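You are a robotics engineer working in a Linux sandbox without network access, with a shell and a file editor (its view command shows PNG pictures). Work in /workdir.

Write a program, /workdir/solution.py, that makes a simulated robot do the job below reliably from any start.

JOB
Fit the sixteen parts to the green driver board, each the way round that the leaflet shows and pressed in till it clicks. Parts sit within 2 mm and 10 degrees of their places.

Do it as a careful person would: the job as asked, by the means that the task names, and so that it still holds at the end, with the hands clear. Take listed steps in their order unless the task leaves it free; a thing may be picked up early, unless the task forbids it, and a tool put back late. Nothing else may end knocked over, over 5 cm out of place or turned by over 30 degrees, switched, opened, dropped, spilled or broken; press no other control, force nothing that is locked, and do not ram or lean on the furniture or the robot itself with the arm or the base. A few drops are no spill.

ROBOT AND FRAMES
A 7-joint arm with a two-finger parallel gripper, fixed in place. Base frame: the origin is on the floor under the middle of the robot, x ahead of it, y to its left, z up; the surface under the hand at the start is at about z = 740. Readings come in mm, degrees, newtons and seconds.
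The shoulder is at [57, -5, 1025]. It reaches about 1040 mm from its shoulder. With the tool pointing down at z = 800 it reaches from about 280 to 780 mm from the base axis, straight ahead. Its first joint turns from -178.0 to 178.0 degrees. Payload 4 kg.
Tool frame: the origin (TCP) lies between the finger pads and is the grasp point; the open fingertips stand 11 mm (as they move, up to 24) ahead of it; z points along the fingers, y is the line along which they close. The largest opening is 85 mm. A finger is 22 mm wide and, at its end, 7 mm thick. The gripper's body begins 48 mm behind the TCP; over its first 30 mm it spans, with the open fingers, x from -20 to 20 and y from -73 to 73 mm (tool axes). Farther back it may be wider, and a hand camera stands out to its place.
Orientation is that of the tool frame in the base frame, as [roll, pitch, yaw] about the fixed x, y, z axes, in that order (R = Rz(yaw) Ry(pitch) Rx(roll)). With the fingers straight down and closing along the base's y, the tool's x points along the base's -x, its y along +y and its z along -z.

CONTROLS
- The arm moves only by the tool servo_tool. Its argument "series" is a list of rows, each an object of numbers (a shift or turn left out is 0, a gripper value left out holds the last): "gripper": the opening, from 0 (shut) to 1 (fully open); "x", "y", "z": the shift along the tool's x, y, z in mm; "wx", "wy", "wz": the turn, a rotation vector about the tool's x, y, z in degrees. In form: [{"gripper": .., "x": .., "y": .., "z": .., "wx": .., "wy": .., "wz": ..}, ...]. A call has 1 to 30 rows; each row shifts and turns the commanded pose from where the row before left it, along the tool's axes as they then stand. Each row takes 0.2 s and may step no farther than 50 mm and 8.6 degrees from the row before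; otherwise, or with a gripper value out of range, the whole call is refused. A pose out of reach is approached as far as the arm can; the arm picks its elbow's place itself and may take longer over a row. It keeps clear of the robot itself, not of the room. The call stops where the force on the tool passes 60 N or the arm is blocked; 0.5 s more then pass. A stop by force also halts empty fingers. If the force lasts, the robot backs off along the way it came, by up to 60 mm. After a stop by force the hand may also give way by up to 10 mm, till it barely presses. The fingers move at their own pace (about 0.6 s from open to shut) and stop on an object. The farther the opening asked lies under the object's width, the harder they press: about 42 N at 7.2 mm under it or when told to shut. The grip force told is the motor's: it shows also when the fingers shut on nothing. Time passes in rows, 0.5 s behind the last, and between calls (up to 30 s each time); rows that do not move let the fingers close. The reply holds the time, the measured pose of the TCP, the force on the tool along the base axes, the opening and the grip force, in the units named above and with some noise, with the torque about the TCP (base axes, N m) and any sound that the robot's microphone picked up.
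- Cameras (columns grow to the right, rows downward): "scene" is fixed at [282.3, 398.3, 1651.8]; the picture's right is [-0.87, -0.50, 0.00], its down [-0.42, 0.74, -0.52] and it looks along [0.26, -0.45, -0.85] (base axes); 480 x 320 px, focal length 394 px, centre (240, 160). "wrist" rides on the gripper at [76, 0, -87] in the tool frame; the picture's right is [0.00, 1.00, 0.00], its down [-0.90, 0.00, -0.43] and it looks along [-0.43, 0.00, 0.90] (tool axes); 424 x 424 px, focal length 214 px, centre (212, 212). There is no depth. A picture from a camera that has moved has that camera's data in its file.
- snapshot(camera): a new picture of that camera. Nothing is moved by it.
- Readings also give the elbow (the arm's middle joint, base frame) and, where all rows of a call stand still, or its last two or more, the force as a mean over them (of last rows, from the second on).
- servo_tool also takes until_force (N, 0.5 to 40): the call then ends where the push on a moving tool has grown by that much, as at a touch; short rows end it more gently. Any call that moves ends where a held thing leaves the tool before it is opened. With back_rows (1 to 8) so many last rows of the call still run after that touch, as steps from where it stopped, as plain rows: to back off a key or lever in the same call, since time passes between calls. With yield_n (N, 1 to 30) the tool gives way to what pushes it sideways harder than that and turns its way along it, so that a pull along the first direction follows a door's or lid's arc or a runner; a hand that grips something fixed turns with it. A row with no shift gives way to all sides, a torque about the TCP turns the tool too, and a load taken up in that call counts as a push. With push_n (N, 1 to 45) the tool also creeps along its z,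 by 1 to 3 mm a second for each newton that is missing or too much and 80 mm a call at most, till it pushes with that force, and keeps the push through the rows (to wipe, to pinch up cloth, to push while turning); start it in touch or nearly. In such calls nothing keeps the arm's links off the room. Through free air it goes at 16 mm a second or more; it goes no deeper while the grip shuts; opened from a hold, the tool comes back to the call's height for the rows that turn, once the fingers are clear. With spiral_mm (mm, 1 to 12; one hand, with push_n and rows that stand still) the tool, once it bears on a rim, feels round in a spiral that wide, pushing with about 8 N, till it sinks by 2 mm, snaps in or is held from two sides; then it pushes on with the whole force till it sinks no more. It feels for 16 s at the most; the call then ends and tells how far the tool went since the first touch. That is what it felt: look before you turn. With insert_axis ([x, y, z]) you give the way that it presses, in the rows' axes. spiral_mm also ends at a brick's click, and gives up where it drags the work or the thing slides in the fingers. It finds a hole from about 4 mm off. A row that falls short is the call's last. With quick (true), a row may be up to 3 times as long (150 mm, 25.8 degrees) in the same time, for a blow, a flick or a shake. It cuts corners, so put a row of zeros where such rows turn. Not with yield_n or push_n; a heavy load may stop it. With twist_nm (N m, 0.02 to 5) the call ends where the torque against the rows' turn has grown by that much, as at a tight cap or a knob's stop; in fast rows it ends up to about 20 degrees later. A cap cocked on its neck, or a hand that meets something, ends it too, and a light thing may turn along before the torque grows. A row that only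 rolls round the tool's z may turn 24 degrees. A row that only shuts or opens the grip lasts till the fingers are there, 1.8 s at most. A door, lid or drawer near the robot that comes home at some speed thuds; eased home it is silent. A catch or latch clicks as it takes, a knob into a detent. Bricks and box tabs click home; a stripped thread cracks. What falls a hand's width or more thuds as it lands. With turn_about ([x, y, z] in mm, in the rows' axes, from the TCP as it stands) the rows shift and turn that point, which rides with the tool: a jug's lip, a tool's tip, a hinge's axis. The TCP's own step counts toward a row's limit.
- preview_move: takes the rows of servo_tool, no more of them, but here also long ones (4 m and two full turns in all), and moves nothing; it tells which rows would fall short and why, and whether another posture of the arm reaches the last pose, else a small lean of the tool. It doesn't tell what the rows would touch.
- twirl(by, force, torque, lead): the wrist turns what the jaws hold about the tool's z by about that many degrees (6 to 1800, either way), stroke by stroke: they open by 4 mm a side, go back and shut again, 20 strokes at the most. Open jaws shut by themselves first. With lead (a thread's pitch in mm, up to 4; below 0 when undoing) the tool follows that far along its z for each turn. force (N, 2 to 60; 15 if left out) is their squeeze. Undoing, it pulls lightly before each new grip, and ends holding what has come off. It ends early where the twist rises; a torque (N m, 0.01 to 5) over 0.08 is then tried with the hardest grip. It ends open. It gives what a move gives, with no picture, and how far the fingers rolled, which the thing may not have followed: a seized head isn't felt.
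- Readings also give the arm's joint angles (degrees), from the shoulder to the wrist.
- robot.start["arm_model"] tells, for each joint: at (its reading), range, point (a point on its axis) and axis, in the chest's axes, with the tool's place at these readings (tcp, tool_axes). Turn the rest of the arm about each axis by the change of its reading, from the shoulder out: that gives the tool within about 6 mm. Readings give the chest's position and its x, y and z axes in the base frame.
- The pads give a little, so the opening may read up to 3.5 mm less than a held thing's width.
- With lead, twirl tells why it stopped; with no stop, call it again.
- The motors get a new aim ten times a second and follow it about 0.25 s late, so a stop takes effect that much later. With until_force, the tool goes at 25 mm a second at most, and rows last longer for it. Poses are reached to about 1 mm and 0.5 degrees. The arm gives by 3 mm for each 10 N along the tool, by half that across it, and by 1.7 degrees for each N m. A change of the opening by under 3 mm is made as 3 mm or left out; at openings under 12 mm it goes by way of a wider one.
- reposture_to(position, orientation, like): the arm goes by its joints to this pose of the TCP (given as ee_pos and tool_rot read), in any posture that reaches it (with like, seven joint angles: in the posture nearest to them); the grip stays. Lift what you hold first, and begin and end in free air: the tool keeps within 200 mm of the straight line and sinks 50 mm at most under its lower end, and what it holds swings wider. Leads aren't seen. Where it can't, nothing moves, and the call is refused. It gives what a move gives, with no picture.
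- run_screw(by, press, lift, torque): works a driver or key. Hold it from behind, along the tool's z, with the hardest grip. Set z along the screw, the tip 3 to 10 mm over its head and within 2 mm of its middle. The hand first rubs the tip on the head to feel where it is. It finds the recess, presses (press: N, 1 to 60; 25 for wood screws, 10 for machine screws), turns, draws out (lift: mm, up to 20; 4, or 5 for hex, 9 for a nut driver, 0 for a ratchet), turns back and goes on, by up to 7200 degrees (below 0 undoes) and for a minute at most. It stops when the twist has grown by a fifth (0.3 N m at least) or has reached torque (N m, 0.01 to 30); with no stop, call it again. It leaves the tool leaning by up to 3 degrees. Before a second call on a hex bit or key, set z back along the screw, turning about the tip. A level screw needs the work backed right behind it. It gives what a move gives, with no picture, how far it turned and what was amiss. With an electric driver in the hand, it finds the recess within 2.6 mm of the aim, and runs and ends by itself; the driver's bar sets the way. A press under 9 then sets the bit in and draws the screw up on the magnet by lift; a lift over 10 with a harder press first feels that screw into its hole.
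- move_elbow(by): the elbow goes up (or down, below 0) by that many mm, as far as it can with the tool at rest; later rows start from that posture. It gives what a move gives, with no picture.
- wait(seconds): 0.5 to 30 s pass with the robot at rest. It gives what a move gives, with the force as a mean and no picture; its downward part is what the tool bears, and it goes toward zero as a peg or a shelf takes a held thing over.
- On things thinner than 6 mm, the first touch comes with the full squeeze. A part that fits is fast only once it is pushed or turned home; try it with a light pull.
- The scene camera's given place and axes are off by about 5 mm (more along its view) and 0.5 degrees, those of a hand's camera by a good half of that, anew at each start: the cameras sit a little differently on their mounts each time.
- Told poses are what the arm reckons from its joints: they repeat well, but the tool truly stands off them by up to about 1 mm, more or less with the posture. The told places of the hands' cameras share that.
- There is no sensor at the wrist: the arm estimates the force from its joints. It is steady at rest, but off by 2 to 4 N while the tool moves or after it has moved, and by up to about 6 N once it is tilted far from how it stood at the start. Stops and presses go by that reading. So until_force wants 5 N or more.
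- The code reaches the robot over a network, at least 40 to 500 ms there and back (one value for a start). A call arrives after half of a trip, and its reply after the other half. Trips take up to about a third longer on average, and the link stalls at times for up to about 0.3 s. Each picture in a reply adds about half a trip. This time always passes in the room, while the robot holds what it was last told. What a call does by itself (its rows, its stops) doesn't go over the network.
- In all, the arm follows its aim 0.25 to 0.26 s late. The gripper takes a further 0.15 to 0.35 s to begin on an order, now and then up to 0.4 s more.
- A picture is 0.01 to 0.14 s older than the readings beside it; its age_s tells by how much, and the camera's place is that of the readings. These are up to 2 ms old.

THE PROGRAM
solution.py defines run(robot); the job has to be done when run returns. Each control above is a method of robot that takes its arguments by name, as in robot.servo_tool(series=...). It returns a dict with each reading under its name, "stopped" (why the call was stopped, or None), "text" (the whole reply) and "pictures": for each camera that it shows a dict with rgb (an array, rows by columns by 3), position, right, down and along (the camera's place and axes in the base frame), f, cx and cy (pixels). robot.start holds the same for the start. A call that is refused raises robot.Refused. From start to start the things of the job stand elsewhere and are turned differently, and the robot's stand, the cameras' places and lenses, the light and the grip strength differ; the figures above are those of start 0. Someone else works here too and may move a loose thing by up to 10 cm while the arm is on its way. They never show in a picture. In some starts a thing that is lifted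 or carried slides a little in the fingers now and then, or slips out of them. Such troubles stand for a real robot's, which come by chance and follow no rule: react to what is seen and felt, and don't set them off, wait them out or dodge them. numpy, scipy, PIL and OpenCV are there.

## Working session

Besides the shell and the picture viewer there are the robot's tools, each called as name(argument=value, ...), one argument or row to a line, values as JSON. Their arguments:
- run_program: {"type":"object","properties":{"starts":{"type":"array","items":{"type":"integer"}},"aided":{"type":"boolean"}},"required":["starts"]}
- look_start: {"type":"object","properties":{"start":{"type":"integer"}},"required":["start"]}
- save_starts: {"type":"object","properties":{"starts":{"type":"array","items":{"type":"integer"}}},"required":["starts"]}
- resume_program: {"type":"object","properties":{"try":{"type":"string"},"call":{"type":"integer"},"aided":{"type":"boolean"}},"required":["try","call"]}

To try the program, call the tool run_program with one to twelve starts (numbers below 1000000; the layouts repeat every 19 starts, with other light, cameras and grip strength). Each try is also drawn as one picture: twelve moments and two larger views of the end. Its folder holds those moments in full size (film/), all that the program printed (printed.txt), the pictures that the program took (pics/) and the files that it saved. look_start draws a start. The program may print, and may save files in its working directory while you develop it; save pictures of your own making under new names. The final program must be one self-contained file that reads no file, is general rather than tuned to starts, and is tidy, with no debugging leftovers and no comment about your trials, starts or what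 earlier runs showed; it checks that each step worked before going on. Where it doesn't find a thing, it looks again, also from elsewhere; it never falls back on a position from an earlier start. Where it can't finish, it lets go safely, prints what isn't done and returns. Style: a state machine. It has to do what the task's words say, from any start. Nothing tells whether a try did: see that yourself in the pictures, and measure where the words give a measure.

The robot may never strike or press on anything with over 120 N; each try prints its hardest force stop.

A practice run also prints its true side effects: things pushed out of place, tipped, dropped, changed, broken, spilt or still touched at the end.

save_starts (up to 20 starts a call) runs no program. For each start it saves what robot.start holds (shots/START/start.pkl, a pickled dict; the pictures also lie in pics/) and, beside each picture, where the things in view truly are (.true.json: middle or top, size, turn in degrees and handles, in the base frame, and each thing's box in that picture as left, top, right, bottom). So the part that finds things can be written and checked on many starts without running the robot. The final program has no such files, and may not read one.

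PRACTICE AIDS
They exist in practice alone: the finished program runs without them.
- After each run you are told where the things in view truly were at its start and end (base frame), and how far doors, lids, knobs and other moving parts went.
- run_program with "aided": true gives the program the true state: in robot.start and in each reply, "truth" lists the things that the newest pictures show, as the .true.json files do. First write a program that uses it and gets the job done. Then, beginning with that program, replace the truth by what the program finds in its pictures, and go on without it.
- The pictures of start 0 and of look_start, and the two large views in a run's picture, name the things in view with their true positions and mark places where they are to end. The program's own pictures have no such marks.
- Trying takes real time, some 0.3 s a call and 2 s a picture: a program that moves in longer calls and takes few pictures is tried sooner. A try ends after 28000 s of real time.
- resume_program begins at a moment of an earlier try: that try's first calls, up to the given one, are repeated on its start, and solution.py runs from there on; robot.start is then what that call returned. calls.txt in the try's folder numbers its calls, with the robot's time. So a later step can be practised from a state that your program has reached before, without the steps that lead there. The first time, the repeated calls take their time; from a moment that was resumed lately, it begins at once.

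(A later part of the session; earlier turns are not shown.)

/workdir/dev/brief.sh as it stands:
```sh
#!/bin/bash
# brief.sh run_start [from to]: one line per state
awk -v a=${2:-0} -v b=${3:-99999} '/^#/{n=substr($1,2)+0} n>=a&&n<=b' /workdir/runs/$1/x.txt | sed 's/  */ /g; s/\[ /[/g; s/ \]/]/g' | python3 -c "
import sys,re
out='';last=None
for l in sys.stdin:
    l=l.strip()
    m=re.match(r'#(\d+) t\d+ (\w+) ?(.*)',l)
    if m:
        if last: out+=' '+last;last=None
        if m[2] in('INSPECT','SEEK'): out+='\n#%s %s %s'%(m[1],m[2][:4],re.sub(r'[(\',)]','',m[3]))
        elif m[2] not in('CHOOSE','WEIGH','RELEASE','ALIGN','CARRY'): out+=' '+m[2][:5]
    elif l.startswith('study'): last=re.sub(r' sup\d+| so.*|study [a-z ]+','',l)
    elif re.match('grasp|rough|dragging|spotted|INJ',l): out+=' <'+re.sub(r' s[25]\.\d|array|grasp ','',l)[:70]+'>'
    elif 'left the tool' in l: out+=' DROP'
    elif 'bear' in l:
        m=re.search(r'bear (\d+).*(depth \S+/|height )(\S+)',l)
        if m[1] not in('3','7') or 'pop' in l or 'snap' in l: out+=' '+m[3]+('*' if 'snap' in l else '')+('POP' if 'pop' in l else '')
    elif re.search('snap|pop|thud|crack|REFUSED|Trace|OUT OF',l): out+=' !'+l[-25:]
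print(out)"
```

run_program(
  starts=[112,111,115,108,109,103,113,110],
  aided=true,
)

```text
start 112: the program ran to its end; ended at 689 s after 450 calls; force stops 0; side effects: none; picture: runs/038_start112/film.png
truly, at the start (base frame, mm): driver board middle [566.0, 36.0, 759.0], turned 0.0 degrees; controller module middle [820.0, 218.0, 756.0], turned 11.0 degrees; pulse timer chip middle [820.0, 374.0, 760.0], turned -149.0 degrees; power module middle [741.0, 224.0, 759.0], turned 110.0 degrees; capacitor middle [573.0, -230.0, 757.0], turned 94.0 degrees; motor driver middle [798.0, 114.0, 759.0], turned 18.0 degrees; terminal plug middle [644.0, 235.0, 759.0], turned 110.0 degrees; motor driver middle [583.0, 223.0, 759.0], turned 169.0 degrees; terminal plug middle [594.0, 417.0, 765.0], turned 15.0 degrees; motor driver middle [632.0, 390.0, 765.0], turned 15.0 degrees; terminal plug middle [664.0, 395.0, 765.0], turned -22.0 degrees; motor driver middle [528.0, 379.0, 750.0], turned 62.0 degrees; terminal plug middle [599.0, 337.0, 765.0], turned -98.0 degrees; relay middle [822.0, -25.0, 765.0], turned -102.0 degrees; red fuse middle [664.0, -199.0, 757.0], turned -59.0 degrees; relay middle [644.0, 157.0, 765.0], turned -97.0 degrees
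truly, at the end (base frame, mm): driver board middle [566.0, 36.0, 759.0], turned 0.0 degrees; controller module middle [820.0, 218.0, 756.0], turned 11.0 degrees; pulse timer chip middle [540.0, 80.0, 771.0], turned -1.0 degrees; power module middle [741.0, 224.0, 759.0], turned 110.0 degrees; capacitor middle [573.0, -230.0, 757.0], turned 94.0 degrees; motor driver middle [798.0, 114.0, 759.0], turned 18.0 degrees; terminal plug middle [644.0, 235.0, 759.0], turned 110.0 degrees; motor driver middle [583.0, 223.0, 759.0], turned 169.0 degrees; terminal plug middle [594.0, 417.0, 765.0], turned 15.0 degrees; motor driver middle [632.0, 390.0, 765.0], turned 15.0 degrees; terminal plug middle [664.0, 395.0, 765.0], turned -22.0 degrees; motor driver middle [528.0, 379.0, 750.0], turned 62.0 degrees; terminal plug middle [599.0, 337.0, 765.0], turned -98.0 degrees; relay middle [822.0, -25.0, 765.0], turned -102.0 degrees; red fuse middle [664.0, -199.0, 757.0], turned -59.0 degrees; relay middle [644.0, 157.0, 765.0], turned -97.0 degrees
Not fitted: controller, capacitor, power module, driver, driver, driver, driver, plug, plug, plug, plug, yellow fuse, red fuse, relay, relay.
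MB 389 fitted 1 calls 444 pics 120 real 591 cpu 65 sim 689 fails {}

start 111: the program ran to its end; ended at 973 s after 544 calls; force stops 0; side effects: none; picture: runs/038_start111/film.png
truly, at the start (base frame, mm): driver board middle [525.0, 12.0, 759.0], turned 150.0 degrees; controller module middle [711.0, 122.0, 756.0], turned 29.0 degrees; pulse timer chip middle [708.0, 269.0, 760.0], turned 11.0 degrees; power module middle [769.0, -129.0, 762.0], turned 28.0 degrees; capacitor middle [627.0, -164.0, 763.0], turned -155.0 degrees; motor driver middle [793.0, -82.0, 759.0], turned -104.0 degrees; terminal plug middle [647.0, 236.0, 765.0], turned -73.0 degrees; motor driver middle [640.0, 333.0, 765.0], turned 38.0 degrees; terminal plug middle [624.0, 383.0, 750.0], turned -57.0 degrees; motor driver middle [474.0, 288.0, 747.0], turned -173.0 degrees; terminal plug middle [601.0, 406.0, 746.0], turned 152.0 degrees; motor driver middle [531.0, 316.0, 759.0], turned -145.0 degrees; terminal plug middle [554.0, 214.0, 765.0], turned 121.0 degrees; relay middle [722.0, -71.0, 765.0], turned 43.0 degrees; red fuse middle [614.0, -318.0, 754.0], turned -122.0 degrees; relay middle [547.0, -279.0, 765.0], turned 66.0 degrees
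truly, at the end (base frame, mm): driver board middle [525.0, 12.0, 759.0], turned 150.0 degrees; controller module middle [711.0, 122.0, 756.0], turned 29.0 degrees; pulse timer chip middle [526.0, -39.0, 771.0], turned 150.0 degrees; power module middle [769.0, -129.0, 762.0], turned 28.0 degrees; capacitor middle [627.0, -164.0, 763.0], turned -155.0 degrees; motor driver middle [793.0, -82.0, 759.0], turned -104.0 degrees; motor driver middle [640.0, 333.0, 765.0], turned 38.0 degrees; terminal plug middle [624.0, 383.0, 750.0], turned -57.0 degrees; terminal plug middle [601.0, 406.0, 746.0], turned 152.0 degrees; relay middle [722.0, -71.0, 765.0], turned 43.0 degrees; red fuse middle [614.0, -318.0, 754.0], turned -122.0 degrees; relay middle [547.0, -279.0, 765.0], turned 66.0 degrees; yellow fuse middle [530.0, -234.0, 751.0], turned 69.0 degrees; driver project board middle [655.0, 15.0, 751.0], turned -90.0 degrees; leaflet middle [923.0, 71.0, 873.0], turned -90.0 degrees
Not fitted: controller, capacitor, power module, driver, driver, driver, driver, plug, plug, plug, plug, yellow fuse, red fuse, relay, relay.
MB 377 fitted 1 calls 544 pics 164 real 729 cpu 85 sim 973 fails {}

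start 115: the program ran to its end; ended at 923 s after 586 calls; force stops 0; side effects: none; picture: runs/038_start115/film.png
truly, at the start (base frame, mm): driver board middle [586.0, 146.0, 761.0], turned 100.0 degrees; controller module middle [756.0, 77.0, 756.0], turned 86.0 degrees; pulse timer chip middle [798.0, 392.0, 754.0], turned 56.0 degrees; power module middle [714.0, -23.0, 765.0], turned 88.0 degrees; capacitor middle [683.0, -79.0, 763.0], turned 26.0 degrees; motor driver middle [802.0, 225.0, 759.0], turned -34.0 degrees; terminal plug middle [572.0, 328.0, 765.0], turned 38.0 degrees; motor driver middle [686.0, 510.0, 759.0], turned -18.0 degrees; terminal plug middle [627.0, 363.0, 765.0], turned -122.0 degrees; motor driver middle [553.0, 460.0, 765.0], turned -90.0 degrees; terminal plug middle [520.0, 489.0, 759.0], turned -103.0 degrees; motor driver middle [626.0, 526.0, 750.0], turned -106.0 degrees; terminal plug middle [514.0, 419.0, 759.0], turned 117.0 degrees; relay middle [748.0, 149.0, 765.0], turned 105.0 degrees; red fuse middle [565.0, -172.0, 751.0], turned 139.0 degrees; relay middle [530.0, -143.0, 765.0], turned 129.0 degrees
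truly, at the end (base frame, mm): driver board middle [586.0, 146.0, 761.0], turned 100.0 degrees; controller module middle [756.0, 77.0, 756.0], turned 86.0 degrees; pulse timer chip middle [798.0, 392.0, 754.0], turned 56.0 degrees; power module middle [714.0, -23.0, 765.0], turned 88.0 degrees; capacitor middle [525.0, 220.0, 782.0], turned 96.0 degrees; motor driver middle [802.0, 225.0, 759.0], turned -34.0 degrees; terminal plug middle [572.0, 328.0, 765.0], turned 38.0 degrees; motor driver middle [686.0, 510.0, 759.0], turned -18.0 degrees; terminal plug middle [627.0, 363.0, 765.0], turned -122.0 degrees; motor driver middle [553.0, 460.0, 765.0], turned -90.0 degrees; terminal plug middle [520.0, 489.0, 759.0], turned -103.0 degrees; motor driver middle [626.0, 526.0, 750.0], turned -106.0 degrees; terminal plug middle [514.0, 419.0, 759.0], turned 117.0 degrees; relay middle [748.0, 149.0, 765.0], turned 105.0 degrees; red fuse middle [560.0, 208.0, 776.0], turned -79.0 degrees; relay middle [530.0, -143.0, 765.0], turned 129.0 degrees
Not fitted: controller, chip, power module, driver, driver, driver, driver, plug, plug, plug, plug, relay, relay.
MB 383 fitted 3 calls 586 pics 169 real 773 cpu 91 sim 922 fails {13: 1}

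start 108: the program ran to its end; ended at 858 s after 597 calls; force stops 0; side effects: none; picture: runs/038_start108/film.png
truly, at the start (base frame, mm): driver board middle [579.0, -82.0, 760.0], turned -16.0 degrees; controller module middle [771.0, 114.0, 756.0], turned 62.0 degrees; pulse timer chip middle [668.0, 307.0, 756.0], turned -62.0 degrees; power module middle [762.0, -30.0, 759.0], turned 33.0 degrees; capacitor middle [642.0, -405.0, 755.0], turned 157.0 degrees; motor driver middle [707.0, 109.0, 759.0], turned -51.0 degrees; terminal plug middle [746.0, 282.0, 765.0], turned -115.0 degrees; motor driver middle [526.0, 52.0, 759.0], turned 178.0 degrees; terminal plug middle [606.0, 333.0, 750.0], turned 88.0 degrees; motor driver middle [510.0, 287.0, 759.0], turned -77.0 degrees; terminal plug middle [603.0, 312.0, 755.0], turned 172.0 degrees; motor driver middle [551.0, 350.0, 747.0], turned 56.0 degrees; terminal plug middle [581.0, 225.0, 765.0], turned -19.0 degrees; relay middle [794.0, -255.0, 765.0], turned -54.0 degrees; red fuse middle [598.0, -385.0, 751.0], turned 113.0 degrees; relay middle [708.0, -303.0, 771.0], turned 112.0 degrees
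truly, at the end (base frame, mm): driver board middle [579.0, -82.0, 760.0], turned -16.0 degrees; controller module middle [771.0, 114.0, 756.0], turned 62.0 degrees; pulse timer chip middle [668.0, 307.0, 756.0], turned -62.0 degrees; power module middle [762.0, -30.0, 759.0], turned 33.0 degrees; capacitor middle [642.0, -405.0, 755.0], turned 157.0 degrees; motor driver middle [707.0, 109.0, 759.0], turned -51.0 degrees; terminal plug middle [746.0, 282.0, 765.0], turned -115.0 degrees; motor driver middle [526.0, 52.0, 759.0], turned 178.0 degrees; terminal plug middle [606.0, 333.0, 750.0], turned 88.0 degrees; motor driver middle [510.0, 287.0, 759.0], turned -77.0 degrees; terminal plug middle [603.0, 312.0, 755.0], turned 172.0 degrees; motor driver middle [551.0, 350.0, 747.0], turned 56.0 degrees; terminal plug middle [581.0, 225.0, 765.0], turned -19.0 degrees; relay middle [794.0, -255.0, 765.0], turned -54.0 degrees; red fuse middle [646.0, -87.0, 776.0], turned -16.0 degrees; relay middle [708.0, -303.0, 771.0], turned 112.0 degrees
Not fitted: controller, chip, capacitor, power module, driver, driver, driver, driver, plug, plug, plug, plug, relay, relay.
MB 390 fitted 2 calls 597 pics 165 real 706 cpu 84 sim 857 fails {12: 1}

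start 109: the program ran to its end; ended at 1085 s after 544 calls; force stops 0; side effects: none; picture: runs/038_start109/film.png
truly, at the start (base frame, mm): driver board middle [579.0, 99.0, 759.0], turned -169.0 degrees; controller module middle [781.0, 151.0, 756.0], turned -169.0 degrees; pulse timer chip middle [814.0, 430.0, 760.0], turned -47.0 degrees; power module middle [770.0, 29.0, 759.0], turned 4.0 degrees; capacitor middle [787.0, -199.0, 763.0], turned 75.0 degrees; motor driver middle [690.0, 258.0, 756.0], turned -116.0 degrees; terminal plug middle [660.0, 283.0, 765.0], turned -167.0 degrees; motor driver middle [728.0, 494.0, 747.0], turned -109.0 degrees; terminal plug middle [573.0, 420.0, 759.0], turned -128.0 degrees; motor driver middle [540.0, 301.0, 750.0], turned 171.0 degrees; terminal plug middle [657.0, 316.0, 765.0], turned 97.0 degrees; motor driver middle [594.0, 292.0, 765.0], turned -122.0 degrees; terminal plug middle [612.0, 338.0, 765.0], turned -15.0 degrees; relay middle [824.0, 102.0, 765.0], turned 84.0 degrees; red fuse middle [707.0, -166.0, 757.0], turned -89.0 degrees; relay middle [666.0, -52.0, 771.0], turned 105.0 degrees
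truly, at the end (base frame, mm): driver board middle [579.0, 99.0, 759.0], turned -168.0 degrees; controller module middle [781.0, 151.0, 756.0], turned -169.0 degrees; power module middle [770.0, 29.0, 759.0], turned 4.0 degrees; capacitor middle [787.0, -199.0, 763.0], turned 75.0 degrees; motor driver middle [690.0, 258.0, 756.0], turned -116.0 degrees; terminal plug middle [660.0, 283.0, 765.0], turned -167.0 degrees; motor driver middle [594.0, 292.0, 765.0], turned -122.0 degrees; relay middle [824.0, 102.0, 765.0], turned 84.0 degrees; red fuse middle [517.0, 72.0, 773.0], turned 12.0 degrees; relay middle [666.0, -52.0, 771.0], turned 105.0 degrees; yellow fuse middle [489.0, 66.0, 773.0], turned 12.0 degrees; driver project board middle [705.0, 115.0, 751.0], turned -90.0 degrees; leaflet middle [999.0, 55.0, 873.0], turned -85.0 degrees
Not fitted: controller, chip, capacitor, power module, driver, driver, driver, driver, plug, plug, plug, plug, relay, relay.
MB 372 fitted 2 calls 544 pics 154 real 759 cpu 59 sim 1085 fails {}

start 103: the program ran to its end; ended at 1231 s after 860 calls; force stops 0; side effects: none; picture: runs/038_start103/film.png
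truly, at the start (base frame, mm): driver board middle [597.0, -60.0, 760.0], turned 180.0 degrees; controller module middle [757.0, 51.0, 756.0], turned -165.0 degrees; pulse timer chip middle [640.0, 63.0, 754.0], turned 172.0 degrees; power module middle [767.0, -61.0, 759.0], turned -139.0 degrees; capacitor middle [480.0, -268.0, 748.0], turned 176.0 degrees; motor driver middle [831.0, 92.0, 747.0], turned 179.0 degrees; terminal plug middle [565.0, 163.0, 759.0], turned 143.0 degrees; motor driver middle [797.0, 308.0, 759.0], turned -72.0 degrees; terminal plug middle [604.0, 286.0, 765.0], turned 79.0 degrees; motor driver middle [590.0, 198.0, 765.0], turned -68.0 degrees; terminal plug middle [571.0, 301.0, 765.0], turned 146.0 degrees; motor driver middle [531.0, 287.0, 759.0], turned -106.0 degrees; terminal plug middle [577.0, 359.0, 759.0], turned -7.0 degrees; relay middle [756.0, -162.0, 771.0], turned -1.0 degrees; red fuse middle [568.0, -174.0, 751.0], turned -115.0 degrees; relay middle [629.0, -354.0, 746.0], turned 11.0 degrees
truly, at the end (base frame, mm): driver board middle [597.0, -60.0, 760.0], turned 180.0 degrees; controller module middle [757.0, 51.0, 756.0], turned -165.0 degrees; pulse timer chip middle [640.0, 63.0, 754.0], turned 172.0 degrees; power module middle [767.0, -61.0, 759.0], turned -139.0 degrees; capacitor middle [480.0, -268.0, 748.0], turned 176.0 degrees; motor driver middle [831.0, 92.0, 747.0], turned 179.0 degrees; terminal plug middle [565.0, 163.0, 759.0], turned 143.0 degrees; motor driver middle [797.0, 308.0, 759.0], turned -72.0 degrees; terminal plug middle [604.0, 286.0, 765.0], turned 79.0 degrees; motor driver middle [590.0, 198.0, 765.0], turned -68.0 degrees; terminal plug middle [571.0, 301.0, 765.0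], turned 146.0 degrees; motor driver middle [531.0, 287.0, 759.0], turned -106.0 degrees; terminal plug middle [577.0, 359.0, 759.0], turned -7.0 degrees; relay middle [756.0, -162.0, 771.0], turned -1.0 degrees; red fuse middle [530.0, -74.0, 774.0], turned 180.0 degrees; relay middle [629.0, -354.0, 746.0], turned 11.0 degrees
Not fitted: controller, chip, capacitor, power module, driver, driver, driver, driver, plug, plug, plug, plug, relay, relay.
MB 391 fitted 2 calls 860 pics 289 real 996 cpu 104 sim 1230 fails {13: 2}

start 113: the program ran to its end; ended at 1132 s after 691 calls; force stops 0; side effects: none; picture: runs/038_start113/film.png
truly, at the start (base frame, mm): driver board middle [505.0, 141.0, 759.0], turned -176.0 degrees; controller module middle [753.0, 216.0, 756.0], turned 164.0 degrees; pulse timer chip middle [521.0, 321.0, 754.0], turned 10.0 degrees; power module middle [782.0, -12.0, 762.0], turned -47.0 degrees; capacitor middle [789.0, -117.0, 757.0], turned -144.0 degrees; motor driver middle [697.0, 101.0, 759.0], turned -49.0 degrees; terminal plug middle [577.0, 259.0, 759.0], turned -17.0 degrees; motor driver middle [786.0, 499.0, 759.0], turned -22.0 degrees; terminal plug middle [581.0, 474.0, 765.0], turned -111.0 degrees; motor driver middle [609.0, 419.0, 765.0], turned 47.0 degrees; terminal plug middle [609.0, 533.0, 750.0], turned -46.0 degrees; motor driver middle [515.0, 367.0, 759.0], turned 40.0 degrees; terminal plug middle [507.0, 435.0, 759.0], turned -140.0 degrees; relay middle [713.0, 279.0, 765.0], turned -60.0 degrees; red fuse middle [644.0, -41.0, 757.0], turned 99.0 degrees; relay middle [726.0, -67.0, 771.0], turned 72.0 degrees
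truly, at the end (base frame, mm): driver board middle [504.0, 141.0, 759.0], turned -176.0 degrees; controller module middle [753.0, 216.0, 756.0], turned 164.0 degrees; pulse timer chip middle [521.0, 321.0, 754.0], turned 10.0 degrees; power module middle [782.0, -12.0, 762.0], turned -47.0 degrees; capacitor middle [789.0, -117.0, 757.0], turned -144.0 degrees; motor driver middle [697.0, 101.0, 759.0], turned -49.0 degrees; terminal plug middle [577.0, 259.0, 759.0], turned -17.0 degrees; motor driver middle [786.0, 499.0, 759.0], turned -22.0 degrees; terminal plug middle [581.0, 474.0, 765.0], turned -111.0 degrees; terminal plug middle [609.0, 533.0, 750.0], turned -46.0 degrees; relay middle [713.0, 279.0, 765.0], turned -60.0 degrees; red fuse middle [438.0, 123.0, 770.0], turned 4.0 degrees; relay middle [726.0, -67.0, 771.0], turned 72.0 degrees; yellow fuse middle [410.0, 121.0, 768.0], turned -176.0 degrees; driver project board middle [655.0, 165.0, 751.0], turned -90.0 degrees
Not fitted: controller, chip, capacitor, power module, driver, driver, driver, driver, plug, plug, plug, plug, relay, relay.
MB 378 fitted 2 calls 686 pics 186 real 889 cpu 79 sim 1131 fails {}

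start 110: the program ran to its end; ended at 468 s after 284 calls; force stops 0; side effects: none; picture: runs/038_start110/film.png
truly, at the start (base frame, mm): driver board middle [585.0, -22.0, 759.0], turned -178.0 degrees; controller module middle [737.0, 121.0, 761.0], turned 157.0 degrees; pulse timer chip middle [831.0, 294.0, 757.0], turned -170.0 degrees; power module middle [779.0, -9.0, 759.0], turned -4.0 degrees; capacitor middle [707.0, -265.0, 763.0], turned 40.0 degrees; motor driver middle [761.0, 60.0, 759.0], turned -139.0 degrees; terminal plug middle [710.0, 273.0, 765.0], turned -157.0 degrees; motor driver middle [912.0, 222.0, 747.0], turned -97.0 degrees; terminal plug middle [631.0, 343.0, 750.0], turned -90.0 degrees; motor driver middle [673.0, 316.0, 759.0], turned -174.0 degrees; terminal plug middle [678.0, 166.0, 765.0], turned 16.0 degrees; motor driver middle [614.0, 280.0, 765.0], turned 110.0 degrees; terminal plug middle [539.0, 214.0, 750.0], turned 80.0 degrees; relay middle [792.0, -126.0, 765.0], turned 63.0 degrees; red fuse middle [690.0, -355.0, 757.0], turned 169.0 degrees; relay middle [617.0, -134.0, 765.0], turned -39.0 degrees
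truly, at the end (base frame, mm): driver board middle [603.0, -13.0, 759.0], turned -177.0 degrees; controller module middle [688.0, -53.0, 774.0], turned -177.0 degrees; pulse timer chip middle [831.0, 294.0, 757.0], turned -170.0 degrees; power module middle [779.0, -9.0, 759.0], turned -4.0 degrees; capacitor middle [707.0, -265.0, 763.0], turned 40.0 degrees; motor driver middle [692.0, 2.0, 777.0], turned -177.0 degrees; terminal plug middle [710.0, 273.0, 765.0], turned -157.0 degrees; motor driver middle [912.0, 222.0, 747.0], turned -97.0 degrees; terminal plug middle [631.0, 343.0, 750.0], turned -90.0 degrees; motor driver middle [673.0, 316.0, 759.0], turned -174.0 degrees; terminal plug middle [690.0, 47.0, 776.0], turned -178.0 degrees; motor driver middle [614.0, 280.0, 765.0], turned 110.0 degrees; terminal plug middle [539.0, 214.0, 750.0], turned 80.0 degrees; relay middle [792.0, -126.0, 765.0], turned 63.0 degrees; red fuse middle [690.0, -355.0, 757.0], turned 169.0 degrees; relay middle [522.0, 1.0, 780.0], turned 3.0 degrees
Not fitted: chip, capacitor, power module, driver, driver, driver, plug, plug, plug, yellow fuse, red fuse, relay.
MB 382 fitted 4 calls 284 pics 68 real 402 cpu 25 sim 467 fails {}
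```

```bash
cd /workdir; mkdir -p bak/038; cp -r src bak/038/; cat dev/build.sh; ls; wc -l src/*.py
```

```text
#!/bin/bash
# usage: build.sh [final | extra python lines]
cd /workdir
if [ "$1" = final ]; then cat src/*.py > solution.py; else cat src/*.py dev/trace.py > solution.py; printf '%s\n' "$@" >> solution.py; fi
python3 -c "import ast;ast.parse(open('solution.py').read())" && wc -l solution.py
bak
dev
dump.py
pics
runs
shots
solution.py
src
start0
   105 src/a_head.py
   129 src/b_shape.py
    97 src/c_things.py
   202 src/d_fit.py
   191 src/e_board.py
   123 src/f_ground.py
   406 src/g_parts.py
   312 src/h_arm.py
   290 src/i_grasp.py
   629 src/j_job.py
  2484 total
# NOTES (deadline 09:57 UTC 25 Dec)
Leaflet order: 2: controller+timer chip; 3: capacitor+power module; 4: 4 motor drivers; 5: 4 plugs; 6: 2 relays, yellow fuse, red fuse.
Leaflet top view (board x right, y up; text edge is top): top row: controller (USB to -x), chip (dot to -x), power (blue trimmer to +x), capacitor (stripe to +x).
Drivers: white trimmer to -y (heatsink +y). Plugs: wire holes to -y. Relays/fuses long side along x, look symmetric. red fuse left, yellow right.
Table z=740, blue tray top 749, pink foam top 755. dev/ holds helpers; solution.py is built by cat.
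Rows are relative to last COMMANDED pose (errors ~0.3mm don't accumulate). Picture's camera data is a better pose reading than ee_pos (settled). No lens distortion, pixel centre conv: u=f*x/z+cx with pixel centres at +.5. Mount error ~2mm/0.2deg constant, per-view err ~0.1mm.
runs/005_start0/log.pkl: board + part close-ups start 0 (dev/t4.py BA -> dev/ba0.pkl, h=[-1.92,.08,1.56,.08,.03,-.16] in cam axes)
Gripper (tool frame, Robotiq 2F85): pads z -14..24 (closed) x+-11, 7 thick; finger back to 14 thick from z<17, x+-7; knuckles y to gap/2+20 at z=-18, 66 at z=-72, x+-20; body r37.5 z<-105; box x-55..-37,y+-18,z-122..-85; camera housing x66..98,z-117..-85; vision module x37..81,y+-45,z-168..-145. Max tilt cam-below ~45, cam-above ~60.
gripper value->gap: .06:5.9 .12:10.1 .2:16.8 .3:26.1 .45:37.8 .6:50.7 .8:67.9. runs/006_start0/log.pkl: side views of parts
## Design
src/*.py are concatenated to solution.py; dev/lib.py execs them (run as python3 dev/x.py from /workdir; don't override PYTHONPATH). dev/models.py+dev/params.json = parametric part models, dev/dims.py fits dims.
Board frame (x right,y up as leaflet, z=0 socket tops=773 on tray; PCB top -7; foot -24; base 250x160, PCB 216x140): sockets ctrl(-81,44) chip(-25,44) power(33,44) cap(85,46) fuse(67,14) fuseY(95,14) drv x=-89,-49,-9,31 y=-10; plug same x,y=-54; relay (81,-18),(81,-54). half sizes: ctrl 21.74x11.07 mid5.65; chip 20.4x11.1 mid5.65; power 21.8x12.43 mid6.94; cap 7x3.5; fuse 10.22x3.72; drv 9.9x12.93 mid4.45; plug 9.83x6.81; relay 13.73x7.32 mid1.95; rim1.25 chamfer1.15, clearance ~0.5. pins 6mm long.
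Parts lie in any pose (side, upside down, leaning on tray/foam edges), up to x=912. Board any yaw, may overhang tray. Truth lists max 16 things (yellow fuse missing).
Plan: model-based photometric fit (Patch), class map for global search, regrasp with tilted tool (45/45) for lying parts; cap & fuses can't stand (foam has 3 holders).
IK posture() in src/g_arm.py matches robot to 2deg; reposture_to(like=) works (20deg/s, settles). Servo line lags ~2-3mm at reply when arm is stretched. Keep prints SHORT in runs (tool output echoes them); write logs to files. ~3 min real per 75 pictures.
Tray 700x300 with 2 pink pads fixed; glare can whiten parts. Dataset runs (dev/e5.py, load(dir) in dev/lib.py): runs/007_*, 008_*, 009_*.
027 ran WITHOUT trace (pure src). A full run takes ~75 min real (4 parallel), ~2300 s sim. Relay/fuse print is on both sides (symmetric, verified).
028: 6 parallel = 47 min (simulator-limited, cpu ~100s each). 4/6; fails: start 3 plug false-fitted 4mm high, start 12 chip + red fuse
029: sound 'pop' = a clicked part came out again (seen on bear(3) with tipping board). Friction drag works for plug on table, NOT on tray/foam. Lying fuse squirts out if pad overlap is shallow -> feel for the ground.
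030 (injected drops, dev/h_drop.py): friction drag works on the PCB. Weak: spotting drivers/plugs lying on the PCB. dev/brief.sh RUN = compact log.
031: on-board evidence (PCB clusters) + seek retry; aided full batch
031: 8/8 (start 4 looped in staging -> thorough regrip check + guard). Board weighs ~12.5 N. Capacitor needs roll within 7 deg -> roll probes.
032: 8/8 reviewed OK. Next: tidy, final build, unaided batches (dev/last.py out.png RUN.. = last wrist views)
033: tidied src (docstring, report state); traced aided batch
033: 8/8 aided (47,53,55,59,42,62,44,71)
034: FINAL build unaided starts 100-107 (fuse: never release unclicked, askew rule). Plan: cover 100-118
034: 7/8; start 104 = controller pins-up, staging loop (never flipped). dev/u1.py (camera track of untraced run), dev/u2.py (pics), dev/u3.py (offline replan)
035: TOPPLING stand for pins-up controller; dev/h_stand.py = directed test of untried stands (dev/u6.py counts stands tried)
035: toppling 6/6, all stands recoverable. start 103: capacitor slid in fingers (depth 14), released, then lost -> investigate
036: capacitor never released unclicked/force cap/laid down; dev/h_drop2.py natural drops + roll error
036: 8/8 with ~50 injected drops
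037: FINAL build (cap force cap eased after 4 failures, ROUNDS=3), unaided 108-115
037: 6/8; 112 chip left on table (464,276,745), 115 capacitor on floor + board moved 67mm
037 analysis (dev/off.py = rebuild job from an untraced run; dev/u10.py timeline): 112: chip staged on dark mat, glare made its top mat-coloured -> negative odds -> never real. 115: fuse slid in pads, fingertips clamped the socket (gap>=6.6), retreat dragged the board 67 mm; board move unnoticed, capacitor later knocked out.
038: fixes (black on mat neutral, mirage expiry, clamp guard, resurvey after failures, fuse toppling, flat-grip penalty); directed test dev/h_38.py
```

```bash
cd /workdir; dev/build.sh final; awk 'length>135' solution.py | wc -l; dev/brief.sh 038_start103 | head -80; ls runs | tail -12
```

```text
2484 solution.py
1
 SURVE <spotted [('power ', [768, -59, 758]), ('contro', [758, 53, 757]), ('re>
#62 INSP yellow fuse 12 <INJ goal yellow fuse [1. -0. -0.]> 6 [534.9 -321.2 751.7] tilt88 mis0.39 lead0.23 PICK <None> <rough 5.1 w20.0 tilt+0> PUT_A
#105 INSP yellow fuse 12 RESUR
#117 INSP yellow fuse 12 6 [411. -341. 742.6] tilt87 mis0.40 lead0.22 PICK <27.6 w18.8 tilt+62>
#145 INSP yellow fuse 12 RESUR
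#162 INSP yellow fuse 12 2 [408.7 -366.3 751.5] tilt101 sup-178 mis0.02 lead0.01
#170 SEEK yellow fuse 12 <spotted [('yellow', [361, -285, 749])]>
#188 INSP yellow fuse 12 6 [364.6 -286.2 743.7] tilt88 mis0.52 lead0.20 PICK <28.4 w18.8 tilt+61> STAGE
#242 INSP yellow fuse 12 6 [539.2 -221.6 758.7] tilt179 mis0.39 lead0.13 PICK <9.8 w4.4 tilt+45> STAGE
#289 INSP yellow fuse 12 <INJ reached [1. 0. -0.]> 6 [441.5 -289.3 749.1] tilt88 mis0.41 lead0.04 PICK <4.2 w4.4 tilt+51> STAGE
#335 INSP yellow fuse 12 6 [413.8 -336.9 750.] tilt88 mis0.48 lead0.09 PICK <3.3 w4.4 tilt+58> INSER 0.4 1.5 5.8* VERIF
#400 INSP red fuse 13 <INJ goal red fuse [-1. -0. -0.]> 6 [568.2 -173.7 751.2] tilt88 mis0.32 lead0.27 PICK <None> <rough 6.7 w20.0 tilt+0> PUT_A
#444 INSP red fuse 13 RESUR
#459 INSP red fuse 13 6 [541.1 -205.4 751.1] tilt87 mis0.40 lead0.17 PICK <None> <rough 6.1 w20.0 tilt+0> PUT_A
#504 INSP red fuse 13 RESUR
#518 INSP red fuse 13 3 [542.4 -204.5 752.5] tilt88 mis0.24 lead0.40 PICK <None> <rough 5.3 w20.0 tilt+0> DRAG <dragging [56.5 144.2 -19.3] ('-0.7 gap0 tilt+0', ([17.4, 4.7, 0.2]))>
#539 INSP red fuse 13 RESUR
#555 INSP red fuse 13 6 [542.4 -204.2 752.6] tilt88 mis0.41 lead0.29 PICK <None> <rough 7.6 w20.0 tilt+0> PUT_A
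#606 INSP red fuse 13 RESUR
#620 INSP red fuse 13 6 [542.3 -220.1 752.2] tilt89 mis0.43 lead0.21 PICK <None> <rough 8.2 w24.0 tilt+0> PUT_A
#665 INSP red fuse 13 RESUR
#680 INSP red fuse 13 <INJ gave up [0. 1. -0.]> 6 [540.6 -220.1 751.8] tilt88 mis0.47 lead0.22 PICK <10.3 w18.8 tilt+36> PUT_A
#722 INSP red fuse 13 RESUR
#738 INSP red fuse 13 6 [539.6 -223.4 751.9] tilt87 mis0.45 lead0.22 PICK <10.5 w18.8 tilt+49>
#782 INSP red fuse 13 RESUR
#798 INSP red fuse 13 6 [547.9 -231.1 751.9] tilt87 mis0.42 lead0.18 PICK <10.3 w18.8 tilt-35> INSER -1.2 -0.1 1.6 8.6* VERIF LEAVE REPOR
037_start112
037_start113
037_start114
037_start115
038_start103
038_start108
038_start109
038_start110
038_start111
038_start112
038_start113
038_start115
```

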